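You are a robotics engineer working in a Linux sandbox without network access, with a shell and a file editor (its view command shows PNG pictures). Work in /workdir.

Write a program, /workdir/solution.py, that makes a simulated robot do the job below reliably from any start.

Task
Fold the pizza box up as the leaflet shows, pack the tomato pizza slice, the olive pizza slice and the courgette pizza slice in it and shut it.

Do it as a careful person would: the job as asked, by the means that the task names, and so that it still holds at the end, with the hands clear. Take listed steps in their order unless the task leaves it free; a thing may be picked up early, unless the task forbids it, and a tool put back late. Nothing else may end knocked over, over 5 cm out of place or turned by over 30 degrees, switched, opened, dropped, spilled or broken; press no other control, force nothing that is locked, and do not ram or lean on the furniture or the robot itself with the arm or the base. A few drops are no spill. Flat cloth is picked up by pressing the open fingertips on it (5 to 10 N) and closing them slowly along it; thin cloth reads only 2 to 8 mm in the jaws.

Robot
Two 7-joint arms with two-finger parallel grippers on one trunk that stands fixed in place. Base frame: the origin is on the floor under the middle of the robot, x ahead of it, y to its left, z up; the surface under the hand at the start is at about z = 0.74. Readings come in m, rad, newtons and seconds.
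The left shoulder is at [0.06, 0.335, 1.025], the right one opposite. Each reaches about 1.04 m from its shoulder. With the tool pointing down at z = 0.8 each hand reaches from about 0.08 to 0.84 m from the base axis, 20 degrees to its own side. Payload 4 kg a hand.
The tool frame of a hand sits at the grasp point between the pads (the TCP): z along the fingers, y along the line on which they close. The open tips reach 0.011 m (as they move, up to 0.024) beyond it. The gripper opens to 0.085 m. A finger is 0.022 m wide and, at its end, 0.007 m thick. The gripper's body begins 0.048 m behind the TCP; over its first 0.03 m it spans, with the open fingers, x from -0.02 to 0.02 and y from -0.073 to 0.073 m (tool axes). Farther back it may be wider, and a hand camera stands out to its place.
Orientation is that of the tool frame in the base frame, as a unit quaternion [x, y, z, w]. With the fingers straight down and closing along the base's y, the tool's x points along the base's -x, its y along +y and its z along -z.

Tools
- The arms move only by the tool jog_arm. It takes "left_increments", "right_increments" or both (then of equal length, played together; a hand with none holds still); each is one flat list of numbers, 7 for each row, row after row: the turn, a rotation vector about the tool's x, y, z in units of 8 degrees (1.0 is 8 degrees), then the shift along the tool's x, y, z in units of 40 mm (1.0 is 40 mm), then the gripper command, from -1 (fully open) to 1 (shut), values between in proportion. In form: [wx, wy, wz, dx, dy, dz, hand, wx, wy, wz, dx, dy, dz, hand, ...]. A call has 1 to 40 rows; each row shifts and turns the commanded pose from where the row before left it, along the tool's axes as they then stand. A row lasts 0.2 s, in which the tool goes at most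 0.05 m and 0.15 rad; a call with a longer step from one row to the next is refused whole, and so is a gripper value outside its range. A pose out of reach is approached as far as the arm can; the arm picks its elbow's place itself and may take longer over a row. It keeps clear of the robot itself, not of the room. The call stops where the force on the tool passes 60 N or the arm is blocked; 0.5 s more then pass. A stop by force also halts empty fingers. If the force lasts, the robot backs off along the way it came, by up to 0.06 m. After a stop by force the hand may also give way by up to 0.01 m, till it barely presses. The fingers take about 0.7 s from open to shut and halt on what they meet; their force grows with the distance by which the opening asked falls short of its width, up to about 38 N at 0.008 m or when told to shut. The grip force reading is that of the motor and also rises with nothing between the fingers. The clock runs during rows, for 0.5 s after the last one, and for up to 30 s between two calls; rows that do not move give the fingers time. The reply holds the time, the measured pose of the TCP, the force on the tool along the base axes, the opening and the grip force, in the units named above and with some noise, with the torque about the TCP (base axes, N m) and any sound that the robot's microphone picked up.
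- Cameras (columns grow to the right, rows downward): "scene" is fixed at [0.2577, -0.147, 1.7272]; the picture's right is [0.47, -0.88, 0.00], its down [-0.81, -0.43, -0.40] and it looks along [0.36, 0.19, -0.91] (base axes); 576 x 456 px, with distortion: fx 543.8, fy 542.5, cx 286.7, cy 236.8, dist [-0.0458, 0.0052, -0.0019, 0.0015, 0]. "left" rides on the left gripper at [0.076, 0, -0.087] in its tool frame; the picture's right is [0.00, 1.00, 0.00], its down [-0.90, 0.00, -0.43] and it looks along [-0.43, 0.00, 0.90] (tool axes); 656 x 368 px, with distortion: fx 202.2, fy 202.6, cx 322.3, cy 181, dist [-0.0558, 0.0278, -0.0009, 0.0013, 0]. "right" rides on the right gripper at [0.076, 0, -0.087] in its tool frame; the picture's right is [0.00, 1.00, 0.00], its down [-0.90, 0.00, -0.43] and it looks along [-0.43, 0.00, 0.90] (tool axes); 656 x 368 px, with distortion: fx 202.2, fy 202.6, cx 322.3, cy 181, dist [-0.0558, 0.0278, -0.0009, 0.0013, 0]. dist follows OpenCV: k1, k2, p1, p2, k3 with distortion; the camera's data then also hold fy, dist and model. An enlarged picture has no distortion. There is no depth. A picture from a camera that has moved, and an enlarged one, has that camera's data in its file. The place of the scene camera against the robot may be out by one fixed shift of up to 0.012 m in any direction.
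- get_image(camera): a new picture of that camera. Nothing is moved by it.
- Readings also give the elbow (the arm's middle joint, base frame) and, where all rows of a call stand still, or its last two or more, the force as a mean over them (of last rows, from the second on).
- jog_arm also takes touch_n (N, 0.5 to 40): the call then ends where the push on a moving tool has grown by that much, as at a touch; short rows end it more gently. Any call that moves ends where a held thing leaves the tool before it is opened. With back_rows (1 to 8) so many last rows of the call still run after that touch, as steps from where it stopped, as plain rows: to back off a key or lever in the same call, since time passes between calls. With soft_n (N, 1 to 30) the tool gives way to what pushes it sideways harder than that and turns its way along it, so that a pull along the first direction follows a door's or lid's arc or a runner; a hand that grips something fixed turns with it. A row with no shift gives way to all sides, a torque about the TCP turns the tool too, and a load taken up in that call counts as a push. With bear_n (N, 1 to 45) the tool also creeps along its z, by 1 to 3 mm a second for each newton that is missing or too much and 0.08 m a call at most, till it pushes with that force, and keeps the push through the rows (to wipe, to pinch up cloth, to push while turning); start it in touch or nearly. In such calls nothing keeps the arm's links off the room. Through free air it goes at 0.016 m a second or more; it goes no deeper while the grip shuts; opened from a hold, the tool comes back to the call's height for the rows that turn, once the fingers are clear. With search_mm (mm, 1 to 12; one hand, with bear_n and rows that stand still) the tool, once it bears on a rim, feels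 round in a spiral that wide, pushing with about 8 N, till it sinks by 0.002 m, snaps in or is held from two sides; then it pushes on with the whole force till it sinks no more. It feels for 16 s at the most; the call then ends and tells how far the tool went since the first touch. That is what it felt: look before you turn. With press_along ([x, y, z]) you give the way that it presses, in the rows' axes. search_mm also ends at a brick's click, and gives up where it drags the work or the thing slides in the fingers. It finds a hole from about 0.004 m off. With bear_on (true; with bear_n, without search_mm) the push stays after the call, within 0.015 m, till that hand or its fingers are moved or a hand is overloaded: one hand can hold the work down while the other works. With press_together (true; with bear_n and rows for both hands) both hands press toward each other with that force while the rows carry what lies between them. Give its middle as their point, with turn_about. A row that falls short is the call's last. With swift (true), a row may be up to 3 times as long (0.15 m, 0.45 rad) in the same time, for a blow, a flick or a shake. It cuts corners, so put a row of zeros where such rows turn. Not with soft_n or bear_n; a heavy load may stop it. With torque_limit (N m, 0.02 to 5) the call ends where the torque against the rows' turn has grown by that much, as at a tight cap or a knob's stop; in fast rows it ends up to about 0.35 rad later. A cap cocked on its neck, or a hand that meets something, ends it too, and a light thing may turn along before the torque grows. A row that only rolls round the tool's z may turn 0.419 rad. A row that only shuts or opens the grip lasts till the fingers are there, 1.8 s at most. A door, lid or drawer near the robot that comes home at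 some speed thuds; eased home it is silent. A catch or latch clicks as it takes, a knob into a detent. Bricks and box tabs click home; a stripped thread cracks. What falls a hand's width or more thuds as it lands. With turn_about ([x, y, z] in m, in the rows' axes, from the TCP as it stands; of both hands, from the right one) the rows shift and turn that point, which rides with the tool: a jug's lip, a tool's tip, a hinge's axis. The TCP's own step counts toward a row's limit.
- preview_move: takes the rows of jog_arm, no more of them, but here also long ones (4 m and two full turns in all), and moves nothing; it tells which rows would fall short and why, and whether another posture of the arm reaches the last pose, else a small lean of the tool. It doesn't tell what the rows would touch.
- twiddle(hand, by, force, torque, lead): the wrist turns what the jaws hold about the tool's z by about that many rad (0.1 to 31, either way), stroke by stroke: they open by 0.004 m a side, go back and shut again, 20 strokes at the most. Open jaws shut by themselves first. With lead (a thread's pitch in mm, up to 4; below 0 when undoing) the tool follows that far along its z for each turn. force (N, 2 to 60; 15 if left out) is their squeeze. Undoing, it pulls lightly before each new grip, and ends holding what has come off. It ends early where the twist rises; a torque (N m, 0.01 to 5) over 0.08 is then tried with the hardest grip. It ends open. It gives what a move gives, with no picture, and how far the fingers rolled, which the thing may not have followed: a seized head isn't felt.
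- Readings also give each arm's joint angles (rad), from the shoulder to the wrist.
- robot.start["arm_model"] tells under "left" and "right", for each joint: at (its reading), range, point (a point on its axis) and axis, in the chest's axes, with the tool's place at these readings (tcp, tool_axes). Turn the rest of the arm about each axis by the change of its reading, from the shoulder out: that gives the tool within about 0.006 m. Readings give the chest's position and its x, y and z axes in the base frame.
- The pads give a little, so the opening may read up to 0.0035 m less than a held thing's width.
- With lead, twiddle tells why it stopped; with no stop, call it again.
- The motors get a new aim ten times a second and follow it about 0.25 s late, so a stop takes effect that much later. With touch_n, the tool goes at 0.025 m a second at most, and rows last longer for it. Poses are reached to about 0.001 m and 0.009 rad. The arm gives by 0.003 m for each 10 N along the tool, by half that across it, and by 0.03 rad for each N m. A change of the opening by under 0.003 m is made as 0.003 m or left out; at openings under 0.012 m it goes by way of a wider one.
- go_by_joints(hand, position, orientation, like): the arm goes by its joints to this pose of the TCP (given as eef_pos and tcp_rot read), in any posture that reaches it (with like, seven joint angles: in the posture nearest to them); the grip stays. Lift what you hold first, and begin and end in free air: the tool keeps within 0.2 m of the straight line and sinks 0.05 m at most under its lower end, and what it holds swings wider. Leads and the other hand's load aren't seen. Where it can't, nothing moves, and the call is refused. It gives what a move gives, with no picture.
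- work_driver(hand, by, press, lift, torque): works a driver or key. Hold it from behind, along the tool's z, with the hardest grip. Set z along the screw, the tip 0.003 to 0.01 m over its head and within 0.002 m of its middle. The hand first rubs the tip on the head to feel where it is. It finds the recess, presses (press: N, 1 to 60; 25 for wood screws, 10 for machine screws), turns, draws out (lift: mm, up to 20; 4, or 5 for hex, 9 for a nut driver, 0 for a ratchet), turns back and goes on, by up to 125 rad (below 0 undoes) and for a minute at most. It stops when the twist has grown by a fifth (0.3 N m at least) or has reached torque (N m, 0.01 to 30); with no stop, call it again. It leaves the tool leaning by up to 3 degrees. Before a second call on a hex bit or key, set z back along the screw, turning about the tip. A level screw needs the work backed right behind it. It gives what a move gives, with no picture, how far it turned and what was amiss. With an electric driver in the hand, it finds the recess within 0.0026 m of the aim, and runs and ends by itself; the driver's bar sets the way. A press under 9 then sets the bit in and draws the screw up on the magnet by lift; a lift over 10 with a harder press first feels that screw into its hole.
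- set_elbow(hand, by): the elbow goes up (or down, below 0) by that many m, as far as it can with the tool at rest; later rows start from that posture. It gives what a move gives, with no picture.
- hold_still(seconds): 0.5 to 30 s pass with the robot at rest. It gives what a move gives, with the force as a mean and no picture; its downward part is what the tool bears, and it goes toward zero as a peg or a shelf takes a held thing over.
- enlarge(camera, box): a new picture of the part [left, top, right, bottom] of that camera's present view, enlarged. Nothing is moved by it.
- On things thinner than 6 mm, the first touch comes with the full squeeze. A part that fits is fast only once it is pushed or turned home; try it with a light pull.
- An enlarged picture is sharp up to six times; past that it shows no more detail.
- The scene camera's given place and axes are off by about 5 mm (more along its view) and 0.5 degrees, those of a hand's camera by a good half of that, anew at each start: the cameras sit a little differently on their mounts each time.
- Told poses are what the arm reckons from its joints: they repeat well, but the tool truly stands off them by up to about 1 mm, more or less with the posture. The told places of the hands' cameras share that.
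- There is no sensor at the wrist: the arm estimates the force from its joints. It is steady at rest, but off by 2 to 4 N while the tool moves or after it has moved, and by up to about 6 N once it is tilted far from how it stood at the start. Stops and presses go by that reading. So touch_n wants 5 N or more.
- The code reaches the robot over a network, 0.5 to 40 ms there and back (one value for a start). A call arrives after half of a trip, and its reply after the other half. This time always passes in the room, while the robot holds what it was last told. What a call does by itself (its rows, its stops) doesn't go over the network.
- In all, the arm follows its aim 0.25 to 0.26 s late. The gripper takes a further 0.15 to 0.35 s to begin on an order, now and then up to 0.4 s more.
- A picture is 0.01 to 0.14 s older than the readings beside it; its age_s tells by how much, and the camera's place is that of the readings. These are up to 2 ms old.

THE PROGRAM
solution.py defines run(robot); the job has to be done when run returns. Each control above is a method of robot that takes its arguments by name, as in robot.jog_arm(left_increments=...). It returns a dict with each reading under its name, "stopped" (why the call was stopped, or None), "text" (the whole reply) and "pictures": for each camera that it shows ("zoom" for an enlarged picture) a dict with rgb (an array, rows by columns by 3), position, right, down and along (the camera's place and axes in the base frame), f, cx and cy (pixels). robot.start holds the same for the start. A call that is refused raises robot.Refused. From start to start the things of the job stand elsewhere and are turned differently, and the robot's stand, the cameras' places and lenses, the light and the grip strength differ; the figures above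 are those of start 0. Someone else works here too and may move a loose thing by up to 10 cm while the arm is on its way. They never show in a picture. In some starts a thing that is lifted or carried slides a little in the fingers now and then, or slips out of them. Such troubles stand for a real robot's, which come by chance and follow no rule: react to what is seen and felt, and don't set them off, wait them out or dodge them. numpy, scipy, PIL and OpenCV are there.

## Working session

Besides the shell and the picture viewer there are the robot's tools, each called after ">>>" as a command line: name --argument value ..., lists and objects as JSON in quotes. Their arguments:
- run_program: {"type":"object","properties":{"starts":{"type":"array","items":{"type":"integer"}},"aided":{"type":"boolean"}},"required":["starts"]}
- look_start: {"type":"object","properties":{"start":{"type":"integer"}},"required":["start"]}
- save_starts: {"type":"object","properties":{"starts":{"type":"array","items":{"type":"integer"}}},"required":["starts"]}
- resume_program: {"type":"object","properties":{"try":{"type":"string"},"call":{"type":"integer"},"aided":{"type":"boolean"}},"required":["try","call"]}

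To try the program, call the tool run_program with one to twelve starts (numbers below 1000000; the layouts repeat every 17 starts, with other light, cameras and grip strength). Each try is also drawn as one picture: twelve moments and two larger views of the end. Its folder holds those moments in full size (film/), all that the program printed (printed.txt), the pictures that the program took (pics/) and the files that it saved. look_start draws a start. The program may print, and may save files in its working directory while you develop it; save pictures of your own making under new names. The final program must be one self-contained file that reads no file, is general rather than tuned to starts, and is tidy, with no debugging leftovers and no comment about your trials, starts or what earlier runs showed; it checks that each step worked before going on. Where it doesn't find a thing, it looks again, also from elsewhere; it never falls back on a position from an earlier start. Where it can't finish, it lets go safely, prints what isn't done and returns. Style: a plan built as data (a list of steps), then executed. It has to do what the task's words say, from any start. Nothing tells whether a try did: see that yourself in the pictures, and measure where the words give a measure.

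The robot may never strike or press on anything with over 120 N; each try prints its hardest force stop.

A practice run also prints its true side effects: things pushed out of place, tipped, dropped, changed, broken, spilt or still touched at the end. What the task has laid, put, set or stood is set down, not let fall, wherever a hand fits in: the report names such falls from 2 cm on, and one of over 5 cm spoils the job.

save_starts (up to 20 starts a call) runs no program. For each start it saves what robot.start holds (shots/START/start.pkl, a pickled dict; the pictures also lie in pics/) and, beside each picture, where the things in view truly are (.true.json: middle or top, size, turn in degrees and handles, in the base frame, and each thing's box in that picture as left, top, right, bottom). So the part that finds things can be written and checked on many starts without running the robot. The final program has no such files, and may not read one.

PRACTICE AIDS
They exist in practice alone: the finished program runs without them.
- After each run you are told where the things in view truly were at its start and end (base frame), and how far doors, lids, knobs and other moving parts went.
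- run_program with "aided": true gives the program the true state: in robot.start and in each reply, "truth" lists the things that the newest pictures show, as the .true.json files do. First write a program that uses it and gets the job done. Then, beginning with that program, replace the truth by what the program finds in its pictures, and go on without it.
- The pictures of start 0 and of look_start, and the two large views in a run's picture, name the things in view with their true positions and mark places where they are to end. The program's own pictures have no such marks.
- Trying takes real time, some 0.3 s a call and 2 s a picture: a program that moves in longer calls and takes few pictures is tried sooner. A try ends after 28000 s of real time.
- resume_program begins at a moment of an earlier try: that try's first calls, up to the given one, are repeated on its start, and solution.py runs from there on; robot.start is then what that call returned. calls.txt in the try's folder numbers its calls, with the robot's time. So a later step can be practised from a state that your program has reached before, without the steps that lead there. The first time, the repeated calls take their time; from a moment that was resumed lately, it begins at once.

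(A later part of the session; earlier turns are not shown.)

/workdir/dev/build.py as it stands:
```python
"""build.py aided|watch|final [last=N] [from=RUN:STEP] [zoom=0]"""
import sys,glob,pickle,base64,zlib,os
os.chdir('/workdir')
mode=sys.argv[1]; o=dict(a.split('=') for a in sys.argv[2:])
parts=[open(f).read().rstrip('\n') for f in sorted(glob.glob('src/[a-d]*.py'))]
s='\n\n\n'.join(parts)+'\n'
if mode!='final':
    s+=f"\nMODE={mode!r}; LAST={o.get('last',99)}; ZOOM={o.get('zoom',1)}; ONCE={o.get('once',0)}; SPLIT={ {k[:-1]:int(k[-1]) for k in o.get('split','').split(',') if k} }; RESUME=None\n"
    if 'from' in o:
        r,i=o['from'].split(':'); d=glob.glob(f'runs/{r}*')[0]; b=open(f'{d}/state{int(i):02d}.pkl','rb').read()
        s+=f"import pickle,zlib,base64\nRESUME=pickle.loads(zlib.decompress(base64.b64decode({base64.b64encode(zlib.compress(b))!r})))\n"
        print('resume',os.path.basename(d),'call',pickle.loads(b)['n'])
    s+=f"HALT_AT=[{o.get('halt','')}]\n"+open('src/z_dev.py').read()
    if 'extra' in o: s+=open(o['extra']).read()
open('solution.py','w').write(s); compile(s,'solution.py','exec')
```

```bash
cd /workdir; python3 dev/build.py final; wc solution.py; sed -n 1,520p solution.py
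```

```text
 1844 10313 83182 solution.py
"""Folds a pizza box from its flat blank, packs three pizza slices in it and shuts it.

Lengths are in mm and angles in degrees, except joint angles. The box frame has its origin on the
table under the middle of the box's base, with y toward the lid, x across the box (from its near
side to its far side, as the robot sees it) and z up.
"""
from contextlib import suppress
from itertools import product
from typing import Callable, NamedTuple

import cv2
import numpy as np
from scipy.spatial.transform import Rotation

X, Y, Z = np.eye(3)
TABLE = 740.0
MIDDLE = (550.0, 100.0)  # of the part of the table that both hands reach
HANDS = ('left', 'right')


class Halt(Exception):
    """The present step cannot go on as planned."""


# ---------------------------------------------------------------- geometry

def turn(axis, angle):
    return cv2.Rodrigues(np.radians(angle) * np.asarray(axis, float))[0]


def unit(vectors):
    return vectors / (np.linalg.norm(vectors, axis=-1, keepdims=True) + 1e-9)


def sincos(angle):
    return np.sin(np.radians(angle)), np.cos(np.radians(angle))


def wrapped(angle, period=360):
    return (angle + period / 2) % period - period / 2


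def arc(first, last, step):
    """Evenly spaced values from first to last, at most a step apart."""
    return np.linspace(first, last, int(np.ceil(abs(last - first) / step)) + 1)


# ---------------------------------------------------------------- the box

CARD = 3.0
SLICE_WIDTH = 42
SIDES = {'near': -1, 'far': 1}
ENDS = {'front': -1, 'back': 1}
LOCKED = {'front wall': 89.5, 'wall top': 93.5, 'inner wall': 86}  # the angles with the tabs in their slots


class Panel(NamedTuple):
    """A piece of the flat blank. It folds about a crease through `hinge`, square to `out`."""
    parent: str
    hinge: tuple
    out: tuple
    outline: list


def mirrored(half):
    return half + [(-x, y) for x, y in reversed(half)]


def cut_blank():
    panels = {
        'base': Panel('', (0, 0), (0, 1), mirrored([(91.5, -81.5), (91.5, 81.5)])),
        'front wall': Panel('base', (0, -81.5), (0, -1), mirrored([(93, -132.6), (93, -81.5)])),
        'wall top': Panel('front wall', (0, -132.6), (0, -1), mirrored([(89, -139.3), (89, -132.6)])),
        'inner wall': Panel('wall top', (0, -139.3), (0, -1), mirrored([(86, -188), (89, -139.3)])),
        'back wall': Panel('base', (0, 81.5), (0, 1), mirrored([(92.5, 81.5), (92.5, 132.6)])),
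        'lid': Panel('back wall', (0, 132.6), (0, 1), mirrored([(88, 132.6), (88, 285.5)])),
        'flap': Panel('lid', (0, 285.5), (0, 1), mirrored([(83, 285.5), (71, 329.5)])),
    }
    wall = [(91.5, -79), (143, -79), (143, 79), (91.5, 79)]
    ear = [(94.5, 78.2), (141, 78.2), (141, 117), (131, 137.5), (94.5, 137.5)]
    wing = [(87, 139.5), (96.5, 142.6), (105.2, 147.8), (117, 162), (130.2, 186), (130.2, 263.3), (87, 280)]
    for side, sx in SIDES.items():
        panels[f'{side} side'] = Panel('base', (sx * 91.5, 0), (sx, 0), [(sx * x, y) for x, y in wall])
        panels[f'{side} wing'] = Panel('lid', (sx * 87, 0), (sx, 0), [(sx * x, y) for x, y in wing])
        for end, sy in ENDS.items():
            panels[f'{side} {end} ear'] = Panel(f'{side} side', (0, sy * 78.2), (0, sy),
                                                [(sx * x, sy * y) for x, y in ear])
    return panels


PANELS = cut_blank()


def over_base(point):
    """Whether a point in the box frame is within the box's walls."""
    return (np.abs(point[:2]) < 90).all()


class Box:
    """What is known of the box: where it lies and how far each panel is folded."""

    def __init__(self):
        self.origin = np.array([*MIDDLE, TABLE])
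        self.yaw = 0.0
        self.angle = dict.fromkeys(PANELS, 0.0)

    @property
    def axes(self):
        return turn(Z, self.yaw)

    @property
    def locked(self):
        return self.angle['front wall'] >= 82 and self.angle['wall top'] >= 75

    def to_world(self, points):
        return np.asarray(points, float) @ self.axes.T + self.origin

    def from_world(self, points):
        return (np.asarray(points, float) - self.origin) @ self.axes

    def varied(self, shift=(0, 0), yaw=0.0, angles=None):
        other = Box()
        other.origin, other.yaw = self.origin + np.r_[shift, 0], self.yaw + yaw
        other.angle = {**self.angle, **(angles or {})}
        return other

    def frames(self):
        """The turns and the shifts that take each panel's points in the flat blank to the base frame."""
        frames = {'': (self.axes, self.origin)}
        for name, panel in PANELS.items():
            rot, shift = frames[panel.parent]
            hinge = np.array([*panel.hinge, CARD / 2])
            folded = rot @ turn((panel.out[1], -panel.out[0], 0), self.angle[name])
            frames[name] = (folded, rot @ hinge + shift - folded @ hinge)
        return tuple(map(np.array, zip(*map(frames.get, PANELS))))

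    def outlines(self):
        return [np.array([(x, y, CARD / 2) for x, y in panel.outline]) @ rot.T + shift
                for panel, rot, shift in zip(PANELS.values(), *self.frames())]


# ---------------------------------------------------------------- the hands

FULL_GAP = 85.0
HAND_LENGTH = 324.0  # from the wrist's joint to the fingertips
PAD_HALF_WIDTH = 11.0
TIP_THICKNESS = 7.0
SHUT_FINGERS = np.array([(sx * PAD_HALF_WIDTH, sy * np.interp(up, [0, 10, 30, 50], [7, 13, 14, 30]), -up)
                         for up in range(0, 51, 2) for sx in (1, -1) for sy in (1, -1)])
HAND_HULL = np.array([(x, sy * y, z) for sy in (1, -1) for x, y, z in (
    (14, 18, 27), (-14, 18, 27), (22, 66, -45), (-22, 66, -45), (102, 22, -82), (102, 22, -128),
    (-64, 20, -82), (45, 45, -260), (-45, 45, -260))], float)


class Pose(NamedTuple):
    """A place of the TCP, the tool's axes and the gripper's opening."""
    tcp: np.ndarray
    rot: np.ndarray
    gap: float = 0.0

    def moved(self, shift):
        return self._replace(tcp=self.tcp + shift)

    def raised(self, height):
        return self.moved(Z * height)

    def backed(self, distance):
        return self.moved(-self.rot[:, 2] * distance)

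    def opened(self, gap):
        return self._replace(gap=gap)

    @property
    def tip(self):
        return self.tcp + self.rot[:, 2] * finger_length(self.gap)


def tool(spin, lean_x=0, lean_y=0):
    """Fingers down, spun about z and then leaned. At spin 0 the camera is on the -x side."""
    return turn(X, lean_x) @ turn(Y, lean_y) @ turn(Z, spin) @ np.diag([-1.0, 1.0, -1.0])


def finger_length(gap):
    """How far the fingertips stand out beyond the TCP; the fingers swing on a linkage."""
    return np.sqrt(57.5 ** 2 - (gap / 2 - 5.7) ** 2) - 33


def tip_at(point, rot, gap=0.0):
    """The pose with the middle of the fingertips at a point."""
    return Pose(np.asarray(point, float) - rot[:, 2] * finger_length(gap), rot, gap)


def to_edge(rot, way):
    """From the middle of the fingertips to the one of their two narrow edges that faces a way."""
    return rot[:, 0] * PAD_HALF_WIDTH * np.sign(rot[:, 0] @ way)


def edge_at(point, rot, way, gap=0.0):
    """The pose with the fingertips' narrow edge that faces a way at a point."""
    return tip_at(np.asarray(point, float) - to_edge(rot, way), rot, gap)


def pad_at(point, rot, way, gap):
    """The pose with the pad's tip of the finger that lies toward a way at a point."""
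    return tip_at(np.asarray(point, float) - rot[:, 1] * gap / 2 * np.sign(rot[:, 1] @ way), rot, gap)


def resting_on(point, rot):
    """The pose in which the shut fingertips just touch a level surface, centred over a point of it."""
    return tip_at(np.asarray(point, float) - Z * (SHUT_FINGERS @ rot[2]).min(), rot)


# ---------------------------------------------------------------- moving the arms

class Arm:
    """Kinematics and stiffness of one arm, in the base frame."""

    JOINT_GIVE = np.diag([1.12, 1.1, 0.88, 1.07, 4.1, 3.1, 3.1])  # mrad for each N m
    WRIST_GIVE = 0.29  # mm for each N along the tool
    SWIVELS = (-1.3, -1.0, -0.75, -0.5, -0.25, 0.0)
    FREE_JOINTS = [0, 1, 3, 4, 5, 6]

    def __init__(self, start, hand):
        model = start['arm_model'][hand]
        chest, place = np.array(start['chest axes']).T, np.array(start['chest position'])
        self.home = np.array(model['at'])
        self.low, self.high = np.array(model['range']).T
        self.points = (np.array(model['point']) @ chest.T + place) * 1000
        self.axes = np.array(model['axis']) @ chest.T
        self.axes /= np.linalg.norm(self.axes, axis=1, keepdims=True)
        self.tcp = (chest @ model['tcp'] + place) * 1000
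        self.rot = chest @ np.array(model['tool_axes']).T
        self.shoulder = self.points[1]

    def forward(self, joints):
        """The TCP, the tool's axes, and a point and the direction of each joint's axis."""
        rot, shift, points, axes = np.eye(3), np.zeros(3), [], []
        for point, axis, change in zip(self.points, self.axes, np.degrees(joints - self.home)):
            points.append(rot @ point + shift)
            axes.append(rot @ axis)
            rot = rot @ turn(axis, change)
            shift = points[-1] - rot @ point
        return rot @ self.tcp + shift, rot @ self.rot, np.array(points), np.array(axes)

    def inverse(self, joints, pose):
        """Joint angles for a pose, found from the given ones with the elbow's swivel kept; or None."""
        joints = joints.copy()
        for _ in range(25):
            tcp, rot, points, axes = self.forward(joints)
            error = np.r_[pose.tcp - tcp, 300 * cv2.Rodrigues(pose.rot @ rot.T)[0].ravel()]
            if np.linalg.norm(error) < 0.5:
                return joints
            jac = np.vstack([np.cross(axes, tcp - points).T, 300 * axes.T])[:, self.FREE_JOINTS]
            change = np.linalg.solve(jac.T @ jac + 60 * np.eye(6), jac.T @ error)
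            joints[self.FREE_JOINTS] += change * min(1, 0.4 / np.abs(change).max())
        return None

    def follow(self, swivel, poses):
        """The joint angles at a run of poses, with the elbow up and the wrist not flipped; or None."""
        joints = self.home.copy()
        joints[2] = swivel
        _, rot, _, axes = self.forward(joints)
        spin = rot.T @ poses[0].rot
        joints[6] += np.arctan2(spin[1, 0] - spin[0, 1], spin[0, 0] + spin[1, 1]) * (axes[6] @ rot[:, 2])
        path = []
        for pose in poses:
            joints = self.inverse(joints, pose)
            if joints is None:
                return None
            if not path:
                joints[6] = wrapped(joints[6], 2 * np.pi)
            path.append(joints)

    def posture(self, poses):
        """How much joint travel the best posture leaves at all the poses, and that posture at the first."""
        best = (-np.inf, None)
        for swivel in self.SWIVELS:
            path = self.follow(swivel, poses)
            if path is not None:
                room = min((path - self.low).min(), (self.high - path).min(), path[:, 5].min(), 0.5)
                score = room - 0.1 * abs(swivel + 0.6)
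                if score > best[0]:
                    best = (score, path[0])
        return best

    def lowest(self, first, last):
        """How low over the table the hand comes on the straight way between two sets of joint angles."""
        places = map(self.forward, np.linspace(first, last, 15))
        return min((HAND_HULL @ rot[2]).min() + tcp[2] for tcp, rot, _, _ in places) - TABLE

    def give(self, joints):
        """The matrix that turns a force on the fingertips (N) into the shift of the TCP."""
        tcp, rot, points, axes = self.forward(joints)
        at_tcp = np.cross(axes, tcp - points).T / 1000
        at_tip = np.cross(axes, tcp + rot[:, 2] * finger_length(0) - points).T / 1000
        return at_tcp @ self.JOINT_GIVE @ at_tip.T + self.WRIST_GIVE * np.outer(rot[:, 2], rot[:, 2])


class Pin(NamedTuple):
    """A way to hold the box down. With a `gap`, the fingers come open and shut on the card before they press."""
    hand: str
    touch: Pose
    force: float
    gap: float = 0.0


class Hold(NamedTuple):
    """The pin that is in place, with its hand's aim and give in the base frame."""
    pin: Pin
    aim: Pose
    give: np.ndarray


class Rig:
    """Moves the hands through poses that are given in the box frame."""

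    MOST_GIVE = 28.0  # a hand that lags its aim by much more counts as blocked
    FREE_AIR = 80.0  # the height from which a hand is well clear of the box's walls

    def __init__(self, robot, box):
        self.robot, self.box, self.reading = robot, box, robot.start
        self.arms = {hand: Arm(robot.start, hand) for hand in HANDS}
        self.aim = {hand: self.sensed(hand) for hand in HANDS}
        self.hold = None
        self.clicks = 0

    def to_world(self, pose):
        return Pose(self.box.to_world(pose.tcp), self.box.axes @ pose.rot, pose.gap)

    def from_world(self, pose):
        return Pose(self.box.from_world(pose.tcp), self.box.axes.T @ pose.rot, pose.gap)

    def sensed(self, hand):
        """The measured pose in the base frame."""
        return Pose(np.array(self.reading[f'{hand}_eef_pos']) * 1000,
                    Rotation.from_quat(self.reading[f'{hand}_tcp_rot']).as_matrix(),
                    float(np.clip(self.reading[f'{hand}_opening'] * 1000, 0, FULL_GAP)))

    def pose(self, hand):
        return self.from_world(self.sensed(hand))

    def aimed(self, hand):
        return self.from_world(self.aim[hand])

    def lag(self, hand):
        """How far the hand is pushed off its aim."""
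        return self.pose(hand).tcp - self.aimed(hand).tcp

    def squeeze(self, hand):
        return self.reading[f'{hand}_finger_force']

    def felt_slip(self):
        """Whether the last move was stopped because a held thing seemed to leave the fingers."""
        return 'left the tool' in str(self.reading['stopped'])

    def joints(self, hand):
        return np.array(self.reading[f'{hand}_joint angles'])

    def give(self, hand):
        return self.box.axes.T @ self.arms[hand].give(self.joints(hand)) @ self.box.axes

    def lean_for(self, hand, point):
        """The lean toward its shoulder that a hand needs to reach a point with some travel to spare."""
        distance = np.linalg.norm((self.box.to_world(point) - self.arms[hand].shoulder)[:2])
        return float(np.degrees(np.arcsin(np.clip((distance - 700) / HAND_LENGTH, 0, 0.5))))

    def resting_within_reach(self, hand, point, rot):
        """The shut fingertips rest on a point, leaned further toward the shoulder if the arm needs that."""
        wrist = point - rot[:, 2] * HAND_LENGTH
        inward = unit((self.box.from_world(self.arms[hand].shoulder) - wrist) * (1, 1, 0))
        return resting_on(point, turn(np.cross(Z, inward), self.lean_for(hand, wrist)) @ rot)

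    def call(self, control, **arguments):
        try:
            self.reading = getattr(self.robot, control)(**arguments)
        except self.robot.Refused as refusal:
            self.resync()
            raise Halt(f'{control} was refused: {refusal}') from None
        self.clicks += str(self.reading.get('heard')).count('click')
        if self.reading['stopped']:
            self.resync()
            raise Halt(f'the arm stopped: {self.reading["stopped"]}')

    def resync(self):
        """After a stop, the robot aims at where its hands are."""
        self.aim = {hand: self.sensed(hand).opened(self.aim[hand].gap) for hand in HANDS}
        self.hold = None

    def offset(self, hand, pose):
        """The shift (base frame) and the turn (tool frame, rad) from a hand's aim to a pose."""
        aim = self.aim[hand]
        return pose.tcp - aim.tcp, Rotation.from_matrix(aim.rot.T @ pose.rot).as_rotvec()

    def rows(self, hand, pose, count):
        shift, spin = (part / count for part in self.offset(hand, pose))
        rot, rows = self.aim[hand].rot, []
        for _ in range(count):
            rows.append([*np.degrees(spin) / 8, *rot.T @ shift / 40, 1 - 2 * pose.gap / FULL_GAP])
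            rot = rot @ cv2.Rodrigues(spin)[0]
        self.aim[hand] = pose
        return rows

    def play(self, ways, step=35, swing=0.14, brace=None, **options):
        """Moves each hand through its list of poses, in step with the other.

        A row goes at most `step` and turns at most `swing` (rad). With `brace`, the holding hand
        gets ready, as the move goes on, to bear that sideways force without creeping.
        """
        rows = {hand: [] for hand in ways}
        for index in range(max(map(len, ways.values()))):
            poses = {hand: self.to_world(way[min(index, len(way) - 1)]) for hand, way in ways.items()}
            sizes = [np.linalg.norm(self.offset(hand, pose), axis=1) / (step, swing) for hand, pose in poses.items()]
            count = max(1, int(np.ceil(np.max(sizes))))
            for hand, pose in poses.items():
                rows[hand] += self.rows(hand, pose, count)
        total = len(next(iter(rows.values())))
        if brace is not None:
            pin, aim, give = self.hold
            rows[pin.hand] = self.rows(pin.hand, aim.moved(-give @ self.box.axes @ brace), total)
        for way in rows.values():
            way.append([0] * 6 + way[-1][6:])
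        for first in range(0, total + 1, 40):
            increments = {f'{hand}_increments': np.ravel(way[first:first + 40]).tolist() for hand, way in rows.items()}
            self.call('jog_arm', **increments, **options)
        for hand in ways:
            if np.linalg.norm(self.lag(hand)) > 8 and np.linalg.norm(self.reading[f'{hand}_ft_force']) < 4:
                self.aim[hand] = self.sensed(hand).opened(self.aim[hand].gap)
                raise Halt(f'the {hand} arm fell short')

    def move(self, hand, *poses, **options):
        self.play({hand: poses}, **options)

    def grip(self, hand, gap):
        self.move(hand, self.aimed(hand).opened(gap))

    def wait(self, seconds):
        self.call('hold_still', seconds=seconds)

    def within_reach(self, hand, pose):
        """A pose from which to look, drawn in toward the shoulder if the arm would have to stretch for it."""
        out = (pose.tcp - self.box.from_world(self.arms[hand].shoulder)) * (1, 1, 0)
        return pose.moved(-out * max(0, 1 - 660 / np.linalg.norm(out)))

    def posture(self, hand, poses):
        return self.arms[hand].posture([self.to_world(pose) for pose in poses])

    def approach(self, hand, pose, *later):
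        """Goes through free air to a pose, in a posture that also suits the later poses.

        A move by the joints can sag on its way. Such a one begins and ends that much higher.
        """
        _, joints = self.posture(hand, (pose, *later))
        if joints is None:
            raise Halt(f'the work is out of the {hand} arm\'s reach')
        lift = max(self.FREE_AIR - self.arms[hand].lowest(self.joints(hand), joints), 0)
        if lift:
            self.move(hand, self.aimed(hand).raised(lift))
        goal = self.to_world(pose.raised(lift))
        self.call('go_by_joints', hand=hand, position=list(goal.tcp / 1000),
                  orientation=list(Rotation.from_matrix(goal.rot).as_quat()), like=list(joints))
        self.aim[hand] = goal.opened(self.aim[hand].gap)
        if lift or abs(self.aim[hand].gap - pose.gap) > 1:
            self.move(hand, pose)

    def pressed(self, hand, pose, force):
        """The aim at which a hand that touches at a pose presses straight down with a force."""
        sink = self.give(hand)[:, 2]
        return pose.moved(-sink * min(force, self.MOST_GIVE / np.linalg.norm(sink)))

    def pin(self, pin):
        """Pins the box down, from a pose above the spot."""
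        hand, touch, force, gap = pin
        self.move(hand, touch.opened(gap).raised(12), touch.opened(gap).raised(1))
        if gap:
            self.move(hand, touch.raised(1))
        self.move(hand, self.pressed(hand, touch, force), step=6)
        self.hold = Hold(pin, self.aim[hand], self.box.axes @ self.give(hand) @ self.box.axes.T)

    def holds(self, pin):
        """Whether a pin is in place: its hand is at its spot on the box and bears on it."""
        return (self.hold is not None and self.hold.pin is pin and self.lag(pin.hand)[2] > 3
                and np.linalg.norm(self.pose(pin.hand).tcp - pin.touch.tcp) < 20)

    def unpin(self):
        pin, self.hold = self.hold.pin, None
        self.lift_off(pin.hand, 100, pin.gap)

    def lift_off(self, hand, height, gap=0.0):
        """Eases a pressing hand's force off where it stands, opens it to a gap, then lifts it."""
        rest = self.aimed(hand)._replace(tcp=self.pose(hand).tcp)
        if gap:
            self.move(hand, rest, step=8)
            self.grip(hand, gap)
        self.move(hand, rest.opened(gap).raised(4), step=8)
        self.move(hand, rest.opened(gap).raised(height))

    def let_go(self):
        """Draws both hands back along their fingers and up, clear of everything on the table."""
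        for hand in HANDS:
            for _ in range(2):
                pose = self.pose(hand)._replace(gap=self.aim[hand].gap)
                if pose.tip[2] >= 95:
                    break
                try:
                    if self.squeeze(hand) > 0.6:
                        pose = pose.opened(min(self.sensed(hand).gap + 14, FULL_GAP))
                        self.move(hand, pose)
                    back = pose.backed(min((110 - pose.tip[2]) / -pose.rot[2, 2], 200))
                    self.move(hand, back, step=20)
                except Halt:
                    continue
        self.hold = None


# ---------------------------------------------------------------- pictures

CARD_WARMTH = 0.21  # log(red / green) of card, over that of the table
DARK = 45
# Cameras flatten what is bright, which would make card look grey there. This table of levels undoes that.
```

```bash
cd /workdir; sed -n 520,1070p solution.py
```

```text
# Cameras flatten what is bright, which would make card look grey there. This table of levels undoes that.
LEVELS = np.float32(np.interp(range(256), [0, 160, 190, 215, 235, 247, 255], [4, 164, 196, 229, 260, 283, 303]))


class View:
    """A picture and the camera that took it. `mount` corrects the camera's told place and axes."""

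    def __init__(self, picture, mount):
        self.picture, self.mount = picture, mount
        self.rgb = LEVELS[picture['rgb']]
        self.clear = np.ones(self.rgb.shape[:2], np.float32)
        red, green, _ = cv2.split(cv2.blur(self.rgb, (5, 5))[::3, ::3])
        warmth = np.log(red / green)[green > DARK]
        self.bare = np.median(warmth[warmth < np.percentile(warmth, 4) + 0.08])

    def hide_hands(self, gap, other):
        """Masks the fingers of the camera's own hand, and the other hand."""
        wide = gap / 215
        half = [(max(wide - 0.12, 0), 0.68), (max(wide - 0.12, 0), 0.06), (0.1 + wide, 0.06), (0.18 + wide, 0.25),
                (0.4 + wide, 0.3), (1.5 + wide, 1.0)]
        fingers = np.array(mirrored(half)) * self.picture['f'] + (self.picture['cx'], self.picture['cy'])
        cv2.fillPoly(self.clear, [np.int32(fingers)], 0)
        hull = HAND_HULL + Y * np.sign(HAND_HULL) * (HAND_HULL[:, 2:] > 0) * other.gap / 2
        points = np.linspace(hull[:, None], hull, 8).reshape(-1, 3) @ other.rot.T + other.tcp
        pixels = self.project(points)
        pixels = pixels[np.abs(pixels).max(1) < 2000]
        if len(pixels) > 2:
            cv2.fillConvexPoly(self.clear, cv2.convexHull(np.int32(pixels)), 0)
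        return self

    def camera(self):
        axes = np.array([self.picture[way] for way in ('right', 'down', 'along')]).T
        return (np.array(self.picture['position']) * 1000 + axes @ self.mount[:3],
                axes @ cv2.Rodrigues(self.mount[3:] / 300)[0])

    def project(self, points):
        """The pixels of points; far outside the picture for those that the camera cannot see."""
        position, axes = self.camera()
        x, y, z = np.moveaxis((points - position) @ axes, -1, 0)
        x, y, picture = x / np.maximum(z, 1), y / np.maximum(z, 1), self.picture
        k1, k2, p1, p2, k3 = picture.get('dist', [0] * 5)
        r2 = np.minimum(x * x + y * y, 6)
        radial = 1 + r2 * (k1 + r2 * (k2 + r2 * k3))
        u = picture['f'] * (x * radial + 2 * p1 * x * y + p2 * (r2 + 2 * x * x)) + picture['cx']
        v = picture.get('fy', picture['f']) * (y * radial + p1 * (r2 + 2 * y * y) + 2 * p2 * x * y) + picture['cy']
        return np.where((z > 1)[..., None], np.stack([u, v], -1), -1e4)

    def sample(self, pixels):
        """The colours at a 2D array of pixels, and whether each of them is in plain view."""
        pixels = pixels.astype(np.float32)
        return (cv2.remap(self.rgb, pixels, None, cv2.INTER_LINEAR, borderMode=cv2.BORDER_REPLICATE),
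                cv2.remap(self.clear, pixels, None, cv2.INTER_LINEAR) > 0.99)

    def cardness(self, colours):
        """0 for the colour of the bare table and 1 for that of card, in light and in shade."""
        return (np.log(colours[..., 0] / colours[..., 1]) - self.bare) / CARD_WARMTH

    def cast(self, points):
        """Where points are seen against the table."""
        position = self.camera()[0]
        drop = np.maximum(position[2] - points[..., 2:], 40)
        return position + (points - position) * (position[2] - TABLE) / drop


CELL = 4.0
MAP_CORNER = np.array([240.0, -700.0, TABLE])
MAP_POINTS = MAP_CORNER + CELL * np.dstack([*np.mgrid[:200, :370], np.zeros((200, 370))])


def cells(points):
    """The (column, row) in the table's map of points."""
    return np.round((points - MAP_CORNER)[..., 1::-1] / CELL).astype(np.int32)


def warmth_map(view):
    """The table from above, as a view shows it: 0 where it is bare, 1 on card, NaN where it is not seen."""
    colours, clear = view.sample(view.project(MAP_POINTS))
    seen = cv2.erode(np.uint8(clear & (colours[..., 1] > DARK)), np.ones((3, 3))) > 0
    return np.where(seen, cv2.blur(view.cardness(colours), (2, 2)), np.nan).astype(np.float32)


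def silhouette(box, view):
    """The cells of the table's map that the box covers in a view."""
    mask = np.zeros(MAP_POINTS.shape[:2], np.uint8)
    for outline in box.outlines():
        cv2.fillPoly(mask, [cells(view.cast(outline))], 1)
    return mask


def search_box(box, views, turns):
    """Matches the box's silhouette all over the table. Gives the best match's score and its box."""
    maps = [np.nan_to_num(np.clip(warmth_map(view), 0, 1) * 2 - 1) for view in views]
    best = (-np.inf, box)
    for yaw in turns:
        trial, score, reach = box.varied(yaw=yaw), 0, 100
        column, row = cells(trial.origin)
        for view, cardness in zip(views, maps):
            inside = np.zeros((2 * reach + 1,) * 2, np.float32)
            for outline in trial.outlines():
                cv2.fillPoly(inside, [cells(view.cast(outline)) - (column, row) + reach], 1)
            rim = cv2.dilate(inside, np.ones((11, 11))) - inside
            score += cv2.filter2D(cardness, -1, inside / inside.sum() - rim / rim.sum(), borderType=cv2.BORDER_CONSTANT)
        _, top, _, (column, row) = cv2.minMaxLoc(score / len(views) / 2)
        if top > best[0]:
            best = (top, trial.varied(shift=(MAP_POINTS[row, column] - trial.origin)[:2]))
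    return best


def beyond(value, low, high):
    return np.maximum(0, np.maximum(low - value, value - high))


class Table:
    """Where the table is free, where its near edge runs, and so where the box is best worked on."""

    RIM = 12  # the table's edge is trimmed with wood
    # What the card and the fingers sweep over (left, right, front, back), until and after the front is locked.
    ROOM = {False: [(-110, 195, -150, 150), (-100, 100, -225, -150), (-65, 50, -250, -225), (-110, 150, 150, 345)],
            True: [(-100, 115, -135, 150), (-110, 195, 150, 290), (-100, 100, 290, 380)]}

    def __init__(self, box, views):
        bare = np.zeros(MAP_POINTS.shape[:2], bool)
        for view in views:
            bare |= cv2.morphologyEx(np.uint8(warmth_map(view) < 0.3), cv2.MORPH_OPEN, np.ones((3, 3))) > 0
        covered = cv2.dilate(silhouette(box, views[0]), np.ones((7, 7))) > 0
        _, labels = cv2.connectedComponents(np.uint8(bare & ~covered), connectivity=4)
        around = labels[(cv2.dilate(np.uint8(covered), np.ones((7, 7))) > 0) & (labels > 0)]
        counts = np.bincount(around, minlength=2)
        bare = np.isin(labels, np.flatnonzero(counts > 0.1 * counts.max()))
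        middle = cells(box.origin)[0]
        nearest = [column.argmax() for column in bare.T[max(middle - 90, 0):middle + 110] if column.any()]
        self.edge = MAP_CORNER[0] + CELL * np.percentile(nearest, 30) - self.RIM
        self.taken = np.float32(~bare & ~covered & (MAP_POINTS[..., 0] > self.edge + 30))

    def misfit(self, yaw, locked):
        """For each cell of the map, how badly it suits the box at a yaw."""
        reach = 100
        room = np.zeros((2 * reach + 1,) * 2, np.float32)
        for left, right, front, back in self.ROOM[locked]:
            corners = np.array([(left, front, 0), (right, front, 0), (right, back, 0), (left, back, 0)])
            cv2.fillPoly(room, [cells(corners @ turn(Z, yaw).T + MAP_CORNER) + reach], 1)
        x, y, _ = np.moveaxis(MAP_POINTS, -1, 0)
        ledge = x + (turn(Z, yaw) @ ((-130.5, 222, 0) if locked else (-143, 5, 0)))[0] - self.edge
        return (cv2.filter2D(self.taken, -1, room) * CELL ** 2 / 30
                + 3 * beyond(x, self.edge + 105, np.inf) + beyond(x, 505, 545)
                + 0.3 * beyond(y, *((80, 150) if locked else (130, 170))) + 3 * beyond(yaw, -1, 3)
                + np.clip(5 * (15 - abs(ledge - 4)), 0, 25))  # a finger needs table beside the near edge, or none

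    def best_place(self, box):
        """The best origin and yaw, and how much worse the box lies now."""
        places = []
        for yaw in range(-11, 14, 3):
            misfit = cv2.blur(self.misfit(yaw, box.locked), (3, 3))
            misfit += 0.01 * np.linalg.norm(MAP_POINTS - box.origin, axis=2)
            least, _, (column, row), _ = cv2.minMaxLoc(misfit)
            places.append((least, yaw, MAP_POINTS[row, column]))
        least, yaw, origin = min(places, key=lambda place: place[0])
        column, row = np.clip(cells(box.origin), 0, np.array(self.taken.shape[::-1]) - 1)
        return origin.copy(), yaw, self.misfit(wrapped(box.yaw), box.locked)[row, column] - least


# ---------------------------------------------------------------- fitting the box to pictures

def borders(outline):
    """The first and last points of a convex outline's sides, and the direction out of each."""
    first = np.array(outline, float)
    last = np.roll(first, -1, 0)
    out = (last - first) @ [[0, 1], [-1, 0]] / np.linalg.norm(last - first, axis=1, keepdims=True)
    return first, last, out * np.sign(((first - first.mean(0)) * out).sum(1, keepdims=True))


BORDERS = [borders(panel.outline) for panel in PANELS.values()]
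RIM = np.array([(index, *first + (last - first) * part, CARD / 2, *out, 0)
                for index, sides in enumerate(BORDERS) for first, last, out in zip(*sides)
                for part in arc(0, 1, 5 / np.linalg.norm(last - first))[1:-1]])
RIM = RIM[(RIM[:, 2] > -187.9) | (np.abs(np.abs(RIM[:, 1]) - 50.5) > 20)]  # the tabs are left out
RIM_PANEL, RIM_POINT, RIM_OUT = RIM[:, 0].astype(int), RIM[:, 1:4], RIM[:, 4:]


def placed(frames, panels, points):
    """Where points of the flat blank are, each on the panel with a given index."""
    rots, shifts = frames
    return np.einsum('nij,nj->ni', rots[panels], points) + shifts[panels]


def first_hit(frames, position, rays):
    """The index of the panel that each ray meets first, or -1, and at which multiple of the ray."""
    panel, nearest = np.full(len(rays), -1), np.full(len(rays), np.inf)
    for index, (rot, shift, (first, _, out)) in enumerate(zip(*frames, BORDERS)):
        start, way = (position - shift) @ rot, rays @ rot
        reach = (CARD / 2 - start[2]) / (way[:, 2] + 1e-9)
        spots = start[:2] + reach[:, None] * way[:, :2]
        hit = (reach > 0) & (reach < nearest) & (spots @ out.T < (first * out).sum(1) + 0.8).all(1)
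        panel[hit], nearest[hit] = index, reach[hit]
    return panel, nearest


class Edges:
    """The edges that a view should show of a box, and where they are found in the picture."""

    def __init__(self, box, view, reach):
        """Searches across each edge, about `reach` mm either way."""
        frames, position = box.frames(), view.camera()[0]
        points = placed(frames, RIM_PANEL, RIM_POINT)
        rots = frames[0][RIM_PANEL]
        out, normal, rays = np.einsum('nij,nj->ni', rots, RIM_OUT), rots[:, :, 2], points - position
        across = unit(np.cross(rays, np.cross(normal, out)))
        across *= np.sign((across * out).sum(1, keepdims=True))
        face = np.sign((across * normal).sum(1, keepdims=True)) * CARD / 2  # the face whose rim is outermost
        pixels = view.project(points + face * normal)
        step = view.project(points + face * normal + across) - pixels
        scale = np.linalg.norm(step, axis=1)

        _, depth = first_hit(frames, position, rays)
        behind, farther = (first_hit(frames, position, rays + aside * across)[0] for aside in (2, 4.5))
        behind = np.where(farther < 0, behind, farther)
        outline = behind < 0
        level = (frames[0][behind, :, 2] * normal).sum(1) > 0.95
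        wanted = outline | (~level & (reach < 5))  # from far off, only outlines can be told apart
        keep = np.flatnonzero((depth > 0.985) & wanted & view.sample(pixels[None])[1][0])
        self.view, self.panels, self.outline = view, RIM_PANEL[keep], outline[keep]
        self.points, self.scale = (RIM_POINT + face * Z)[keep], scale[keep]
        self.pixels, self.normals = pixels[keep], unit(step[keep])
        self.offsets = self.strength = np.zeros(0)
        if len(keep):
            self.search(reach * self.scale + 1.5)
        self.trust = self.strength / ((0.6 + 0.4 * self.scale) * np.where(self.outline, 1, 2.5)) ** 2 / 8

    def search(self, reach):
        """Outlines show as a step from card to table in hue, and the other edges as a step in brightness."""
        places = np.arange(-2 * int(reach.max()) - 7, 2 * int(reach.max()) + 8) / 2
        colours, clear = self.view.sample(self.pixels[:, None] + places[:, None] * self.normals[:, None])
        red, green = (cv2.GaussianBlur(colours[..., channel], (7, 1), 1.2) for channel in (0, 1))
        light = green[:, np.abs(places) <= 3].mean(1, keepdims=True) + 10
        warmth = (red - np.exp(self.view.bare) * green) / CARD_WARMTH
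        steps = np.where(self.outline[:, None], warmth[:, :-6] - warmth[:, 6:],
                         3 * np.abs(green[:, :-6] - green[:, 6:])) / light * (clear[:, :-6] & clear[:, 6:])
        peaks = (steps[:, 1:-1] > steps[:, :-2]) & (steps[:, 1:-1] >= steps[:, 2:])
        places = places[4:-4]
        merit = np.clip(steps[:, 1:-1] * 3.3 - 0.6, 0, 1) * peaks * np.clip(1 - (places / reach[:, None]) ** 2, 0, 1)
        self.offsets, self.strength = places[merit.argmax(1)], merit.max(1)

    def misses(self, frames):
        """By how many pixels the box's edges miss those that were found."""
        moved = self.view.project(placed(frames, self.panels, self.points)) - self.pixels
        return (moved * self.normals).sum(1) - self.offsets


def refine(box, views, spreads, reaches=(18, 9, 4, 3, 2.5), mounts=()):
    """The box moved and bent to fit the edges in the views.

    `spreads` tells how far the angle of each panel in it may be off. Any cameras' `mounts` are fitted too, in place.
    """
    names, count = list(spreads), 3 + len(spreads)
    prior = np.diag(np.r_[6, 6, 2, list(spreads.values()), [2.5, 2.5, 3.5, 1.5, 1.5, 1.5] * len(mounts)] ** -2.0)
    change = np.zeros(len(prior))

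    def changed(by):
        for mount, value in zip(mounts, by[count:].reshape(-1, 6)):
            mount[:] = value
        return box.varied(by[:2], by[2], {name: box.angle[name] + part for name, part in zip(names, by[3:])})

    def misses(by):
        frames = changed(by).frames()
        return np.concatenate([edges.misses(frames) for edges in found])

    for reach in reaches:
        found = [Edges(changed(change), view, reach) for view in views]
        miss = misses(change)
        slope = np.array([misses(change + 0.1 * way) - miss for way in np.eye(len(change))]).T / 0.1
        limit = np.concatenate([0.5 + edges.scale * reach / 4 for edges in found])
        trust = np.concatenate([edges.trust for edges in found])
        step = np.zeros(len(change))
        for _ in range(6):
            weighted = slope.T * trust / (1 + ((miss + slope @ step) / limit) ** 2)
            step = -np.linalg.solve(weighted @ slope + prior, weighted @ miss + prior @ change)
        change += step
    return changed(change)


def support(box, views):
    """For each panel, how many points of its edges the views should show, and how many they do show."""
    expected, seen = np.zeros((2, len(PANELS)))
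    for view in views:
        edges = Edges(box, view, 2.5)
        weight = np.where(edges.outline, 1, 0.5)
        expected += np.bincount(edges.panels, weight, len(PANELS))
        seen += np.bincount(edges.panels, weight * edges.strength, len(PANELS))
    return expected, seen


def share_seen(box, views, name=None):
    """The share of the box's edges in view, or of one panel's, that the views bear out."""
    expected, seen = (counts[list(PANELS).index(name)] if name else counts.sum() for counts in support(box, views))
    return (seen + 3.5) / (expected + 5)


def merit(box, views):
    expected, seen = support(box, views)
    return seen.sum() - 0.6 * expected.sum()


def search_about(box, views, rings=((45, 6), (90, 12))):
    """The best fit from starts at the box's last place and on rings round it, each a radius and a count."""
    starts = [box.varied(radius * np.array(sincos(way))) for radius, ways in ((0, 1), *rings)
              for way in np.arange(ways) * 360 / ways]
    return max((refine(start, views, {}, (30, 24, 16, 9, 4)) for start in starts), key=lambda fit: merit(fit, views))


def scan_angles(box, views, bends):
    """Tries the bent panels at all angles, the first two together and then each by itself.

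    A panel stays as it was unless the views speak for another angle.
    """
    def best(options):
        other = max((box.varied(angles=angles) for angles in options), key=lambda option: merit(option, views))
        return other if merit(other, views) > merit(box, views) + 4 else box

    names = list(bends)
    if len(names) > 1 and PANELS[names[1]].parent == names[0] and 'side' not in names[0]:
        box = best({names[0]: first, names[1]: second} for first in range(0, 97, 6) for second in range(0, 97, 8))
    for name in names * min(len(names), 2):
        low, high = -72 if 'ear' in name else 0, 140 if bends[name] > 0 else 8
        box = best({name: angle} for angle in range(low, high, 4))
    return box


# ---------------------------------------------------------------- finding the slices

SAUCE_HALF = np.array([44.0, 20.5])
SAUCE_HEIGHT = 12
BOARD_HEIGHT = 12
# Places of the toppings, along and across a slice, from the middle of its sauce.
DISCS = [(-31, 6), (-1, -5), (28, -3)]
CHEESE = [(-19, 0), (-14, 2), (14, 3)]
OLIVES = [(-30, 10), (-15.5, -10), (-1, 9.5), (13.5, -2.5), (28, 0)]


class Slice(NamedTuple):
    """A slice as seen: its underside below the sauce's middle, its long axis, and how like each kind it is."""
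    centre: np.ndarray
    yaw: float
    likeness: dict


def level_grid(centre, yaw, half, cell):
    """Points on a level rectangle, and their offsets along and across it."""
    along, across = (int(size / cell) for size in half)
    offsets = cell * np.dstack(np.mgrid[-along:along + 1, -across:across + 1])
    return centre + offsets @ turn(Z, yaw).T[:2], offsets


def redness(colours):
    """High on tomato sauce, even where it glares, and much the same on card, wood and table."""
    red, green, blue = np.moveaxis(np.log(colours + 12), -1, 0)
    return red + blue - 2 * green


def match_sauce(view, centre, half, cell, yaws):
    """How well the sauce's red rectangle fits at each point round a centre, at which yaw, and the points."""
    points, _ = level_grid(centre, 0, (half, half), cell)
    colours, clear = view.sample(view.project(points))
    plain = np.median(redness(view.rgb[view.rgb[..., 1] > DARK][::15]))
    sauce = np.clip((redness(colours) - plain - 0.09) / 0.18, 0, 1) * (clear & (colours[..., 0] > DARK))
    _, offsets = level_grid(0, 0, (58, 58), cell)
    scores = []
    for yaw in yaws:
        outside = (np.abs(offsets @ turn(Z, yaw)[:2, :2]) - SAUCE_HALF).max(2)
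        inner = np.clip(-outside / cell, 0, 1) * np.where(outside > -6, 1, 0.1)
        outer = np.clip(outside / cell, 0, 1) * (outside < 7)
        kernel = inner / inner.sum() - outer / outer.sum()
        scores.append(cv2.filter2D(np.float32(sauce), -1, kernel, borderType=cv2.BORDER_CONSTANT))
    return np.max(scores, 0), np.asarray(yaws)[np.argmax(scores, 0)], points


def floor_under(view, box, sauce, yaw):
    """The height of what a slice lies on: the box's base, the board or the table."""
    if over_base(box.from_world(sauce)):
        return CARD
    points, offsets = level_grid(sauce - Z * SAUCE_HEIGHT, yaw, (40, 32), 2)
    colours, clear = view.sample(view.project(points))
    beside = view.cardness(colours)[(np.abs(offsets[..., 1]) > 26) & clear]
    return BOARD_HEIGHT if (beside > 0.6).sum() >= 0.4 * len(beside) else 0


def examine(view, box, sauce, yaw):
    """The slice whose sauce was roughly found at a point."""
    position, top = view.camera()[0], TABLE + floor_under(view, box, sauce, yaw) + SAUCE_HEIGHT
    sauce = position + (sauce - position) * (position[2] - top) / (position[2] - sauce[2])
    scores, yaws, points = match_sauce(view, sauce, 66, 1, yaw + arc(-7.5, 7.5, 1.5))
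    best = np.unravel_index(scores.argmax(), scores.shape)
    sauce, yaw = points[best], yaws[best]

    def round_about(places, radius, way):
        """The logarithm of the mean colour on circles round some places on the slice."""
        offsets = np.array(places)[:, None] + radius * np.array(sincos(np.arange(0, 360, 30))).T
        return np.log(view.sample(view.project(sauce + offsets @ turn(Z, way).T[:2]))[0].mean((0, 1)))

    ways = (yaw, yaw + 180)
    olive = max(round_about(OLIVES, 8, way)[0] - round_about(OLIVES, 3.5, way)[0] for way in ways)
    orange = min((round_about(DISCS, 4, way) - round_about(CHEESE, 2, way)) @ (1, -1, 0) for way in ways)
    likeness = {'tomato': orange - olive, 'olive': olive, 'courgette': -orange - olive}
    return Slice(sauce - Z * SAUCE_HEIGHT, yaw, likeness)


def find_slices(view, box):
    position, axes = view.camera()
    centre = np.r_[(position + axes[:, 2] * 60)[:2], TABLE + 20]
    scores, yaws, points = match_sauce(view, centre, 380, 2.5, range(0, 180, 6))
    slices = []
    while scores.max() > 0.35 and len(slices) < 3:
        best = np.unravel_index(scores.argmax(), scores.shape)
        piece = examine(view, box, points[best], yaws[best])
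        if all(np.linalg.norm(piece.centre - other.centre) > 25 for other in slices):
            slices.append(piece)
        scores[(np.abs((points - points[best]) @ turn(Z, yaws[best]))[..., :2] < (80, 41)).all(2)] = 0
    return slices


def toppings(view, hand, drop, half):
    """The pattern on a level strip that runs along the top of a slice in the hand, or so far below it."""
    yaw = np.degrees(np.arctan2(hand.rot[1, 1], hand.rot[0, 1])) + 90
    points, _ = level_grid(hand.tip + Z * (8 - drop), yaw, half, 1)
    shade = np.log(view.sample(view.project(points))[0][..., 1])
    return cv2.GaussianBlur(shade, (0, 0), 1) - cv2.GaussianBlur(shade, (0, 0), 6)


# ---------------------------------------------------------------- keeping track

class Eyes:
    """Keeps what is known of the box, the table and the slices in step with what the cameras show."""

    def __init__(self, robot, rig, box):
        self.robot, self.rig, self.box = robot, rig, box
        self.mounts = {hand: np.zeros(6) for hand in HANDS}
        self.table = None
        self.latest = []
        self.loose = []
        self.gripped = None

    def picture(self, camera):
        return self.robot.get_image(camera=camera)['pictures'][camera]

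    def view(self, hand):
        other = self.rig.sensed('left' if hand == 'right' else 'right')
        return View(self.picture(hand), self.mounts[hand]).hide_hands(self.rig.sensed(hand).gap, other)

    def views(self):
        return [self.view(hand) for hand in HANDS]

    def adopt(self, box):
        self.box.origin, self.box.yaw = box.origin, box.yaw
        self.box.angle.update(box.angle | LOCKED if box.locked else box.angle)

    def find_blank(self):
        """Finds the blank roughly, anywhere on the table. Gives the hands' views."""
        views = self.views()
        score, box = search_box(self.box, [*views, View(self.picture('scene'), np.zeros(6))], range(-60, 61, 3))
        if score < 0.2:
            raise Halt('the blank is not in view')
        self.adopt(box)
        return views

    def calibrate(self, far_views, views):
        """Fits the blank and the cameras' mounts to close views, and maps the table."""
        _, box = search_box(self.box, views, range(-30, 31, 3))
        box = refine(box, views, {}, (25, 18, 9, 4, 3, 2.5), list(self.mounts.values()))
        if min(share_seen(box, [view]) for view in views) < 0.6:
            for mount in self.mounts.values():
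                mount[:] = 0
            raise Halt('the views of the blank do not agree')
        self.adopt(box)
        self.table = Table(box, views + far_views)
        for view in far_views + views:
            self.loose = max(self.loose_in(view), self.loose, key=len)

    def look(self, bends=None):
        """Finds the box anew, and tells whether that has worked.

        `bends` names the panels that have been worked on, with the angles at which they should now rest.
        """
        bends, views = bends or {}, self.views()
        spreads = {PANELS[name].parent: 4 for name in bends if 'ear' in name} | dict.fromkeys(bends, 8)
        seeds = [self.box.varied(angles=bends), self.box] if bends else [self.box]

        def best_of(*boxes):
            return max(boxes, key=lambda option: merit(option, views))

        def fitted(starts):
            fit = best_of(*[refine(start, views, free) for start in starts for free in [spreads, {}][not bends:]])
            if all(share_seen(fit, views, name) >= 0.6 for name in bends):
                return fit
            return best_of(fit, refine(scan_angles(fit, views, bends), views, spreads, (4, 3, 2.5)))

        box = fitted(seeds)
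        if share_seen(box, views) < 0.62:
            box = best_of(box, fitted([search_about(seed, views) for seed in seeds]))
        if share_seen(box, views) < 0.45:
            box = best_of(box, fitted([search_about(search_box(seed, views, range(-42, 43, 6))[1], views, ())
                                       for seed in seeds]))
        if share_seen(box, views) < 0.45 or support(box, views)[1].sum() < 80:
            return False
        self.adopt(box)
        self.latest = views
        return True

    def inside(self, piece):
        return over_base(self.box.from_world(piece.centre))

    def loose_in(self, view):
        """The slices that a view shows well outside the box.

        Glare can hide the toppings, so what earlier views have shown of a slice's kind still counts.
        """
        seen = [piece for piece in find_slices(view, self.box)
                if (np.abs(self.box.from_world(piece.centre)[:2]) > 105).any()]
        for piece, known in product(seen, self.loose):
            if np.linalg.norm(piece.centre - known.centre) < 25:
                piece.likeness.update({kind: like + known.likeness[kind] for kind, like in piece.likeness.items()})
        return seen

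    def packed(self):
        """The slices in the box, at the right hand's latest look at it."""
        return [piece for piece in find_slices(self.latest[1], self.box) if self.inside(piece)]

    def still_lies(self, centre, heading):
        """Whether the right hand, close above, sees a slice with a centre and a heading in the box frame."""
        sauce = self.box.to_world(centre) + Z * SAUCE_HEIGHT
        scores, _, points = match_sauce(self.view('right'), sauce, 76, 2, [self.box.yaw + 90 + heading])
        best = np.unravel_index(scores.argmax(), scores.shape)
        return scores[np.linalg.norm(points - sauce, axis=2) < 6].max() > max(0.3, 0.7 * scores[best])

    def note_grip(self):
        """Remembers how the slice between the right fingers looks."""
        self.gripped = toppings(self.view('right'), self.rig.sensed('right'), 0, (40, 14))

    def slip(self):
        """How far the slice has slid along the fingers since it was gripped."""
        view, hand, fits = self.view('right'), self.rig.sensed('right'), []
        for drop in (0, 6, 18, 26, 40, 60):
            strip = toppings(view, hand, drop, (62, 20))
            _, score, _, (_, row) = cv2.minMaxLoc(cv2.matchTemplate(strip, self.gripped, cv2.TM_CCOEFF_NORMED))
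            fits.append((score, drop, row - (len(strip) - len(self.gripped)) / 2))
        score, drop, slid = max(fits)
        if score < 0.5 or drop > 10:
            raise Halt('the slice has slipped in the fingers or out of them')
        return slid


# ---------------------------------------------------------------- ways of handling card
```

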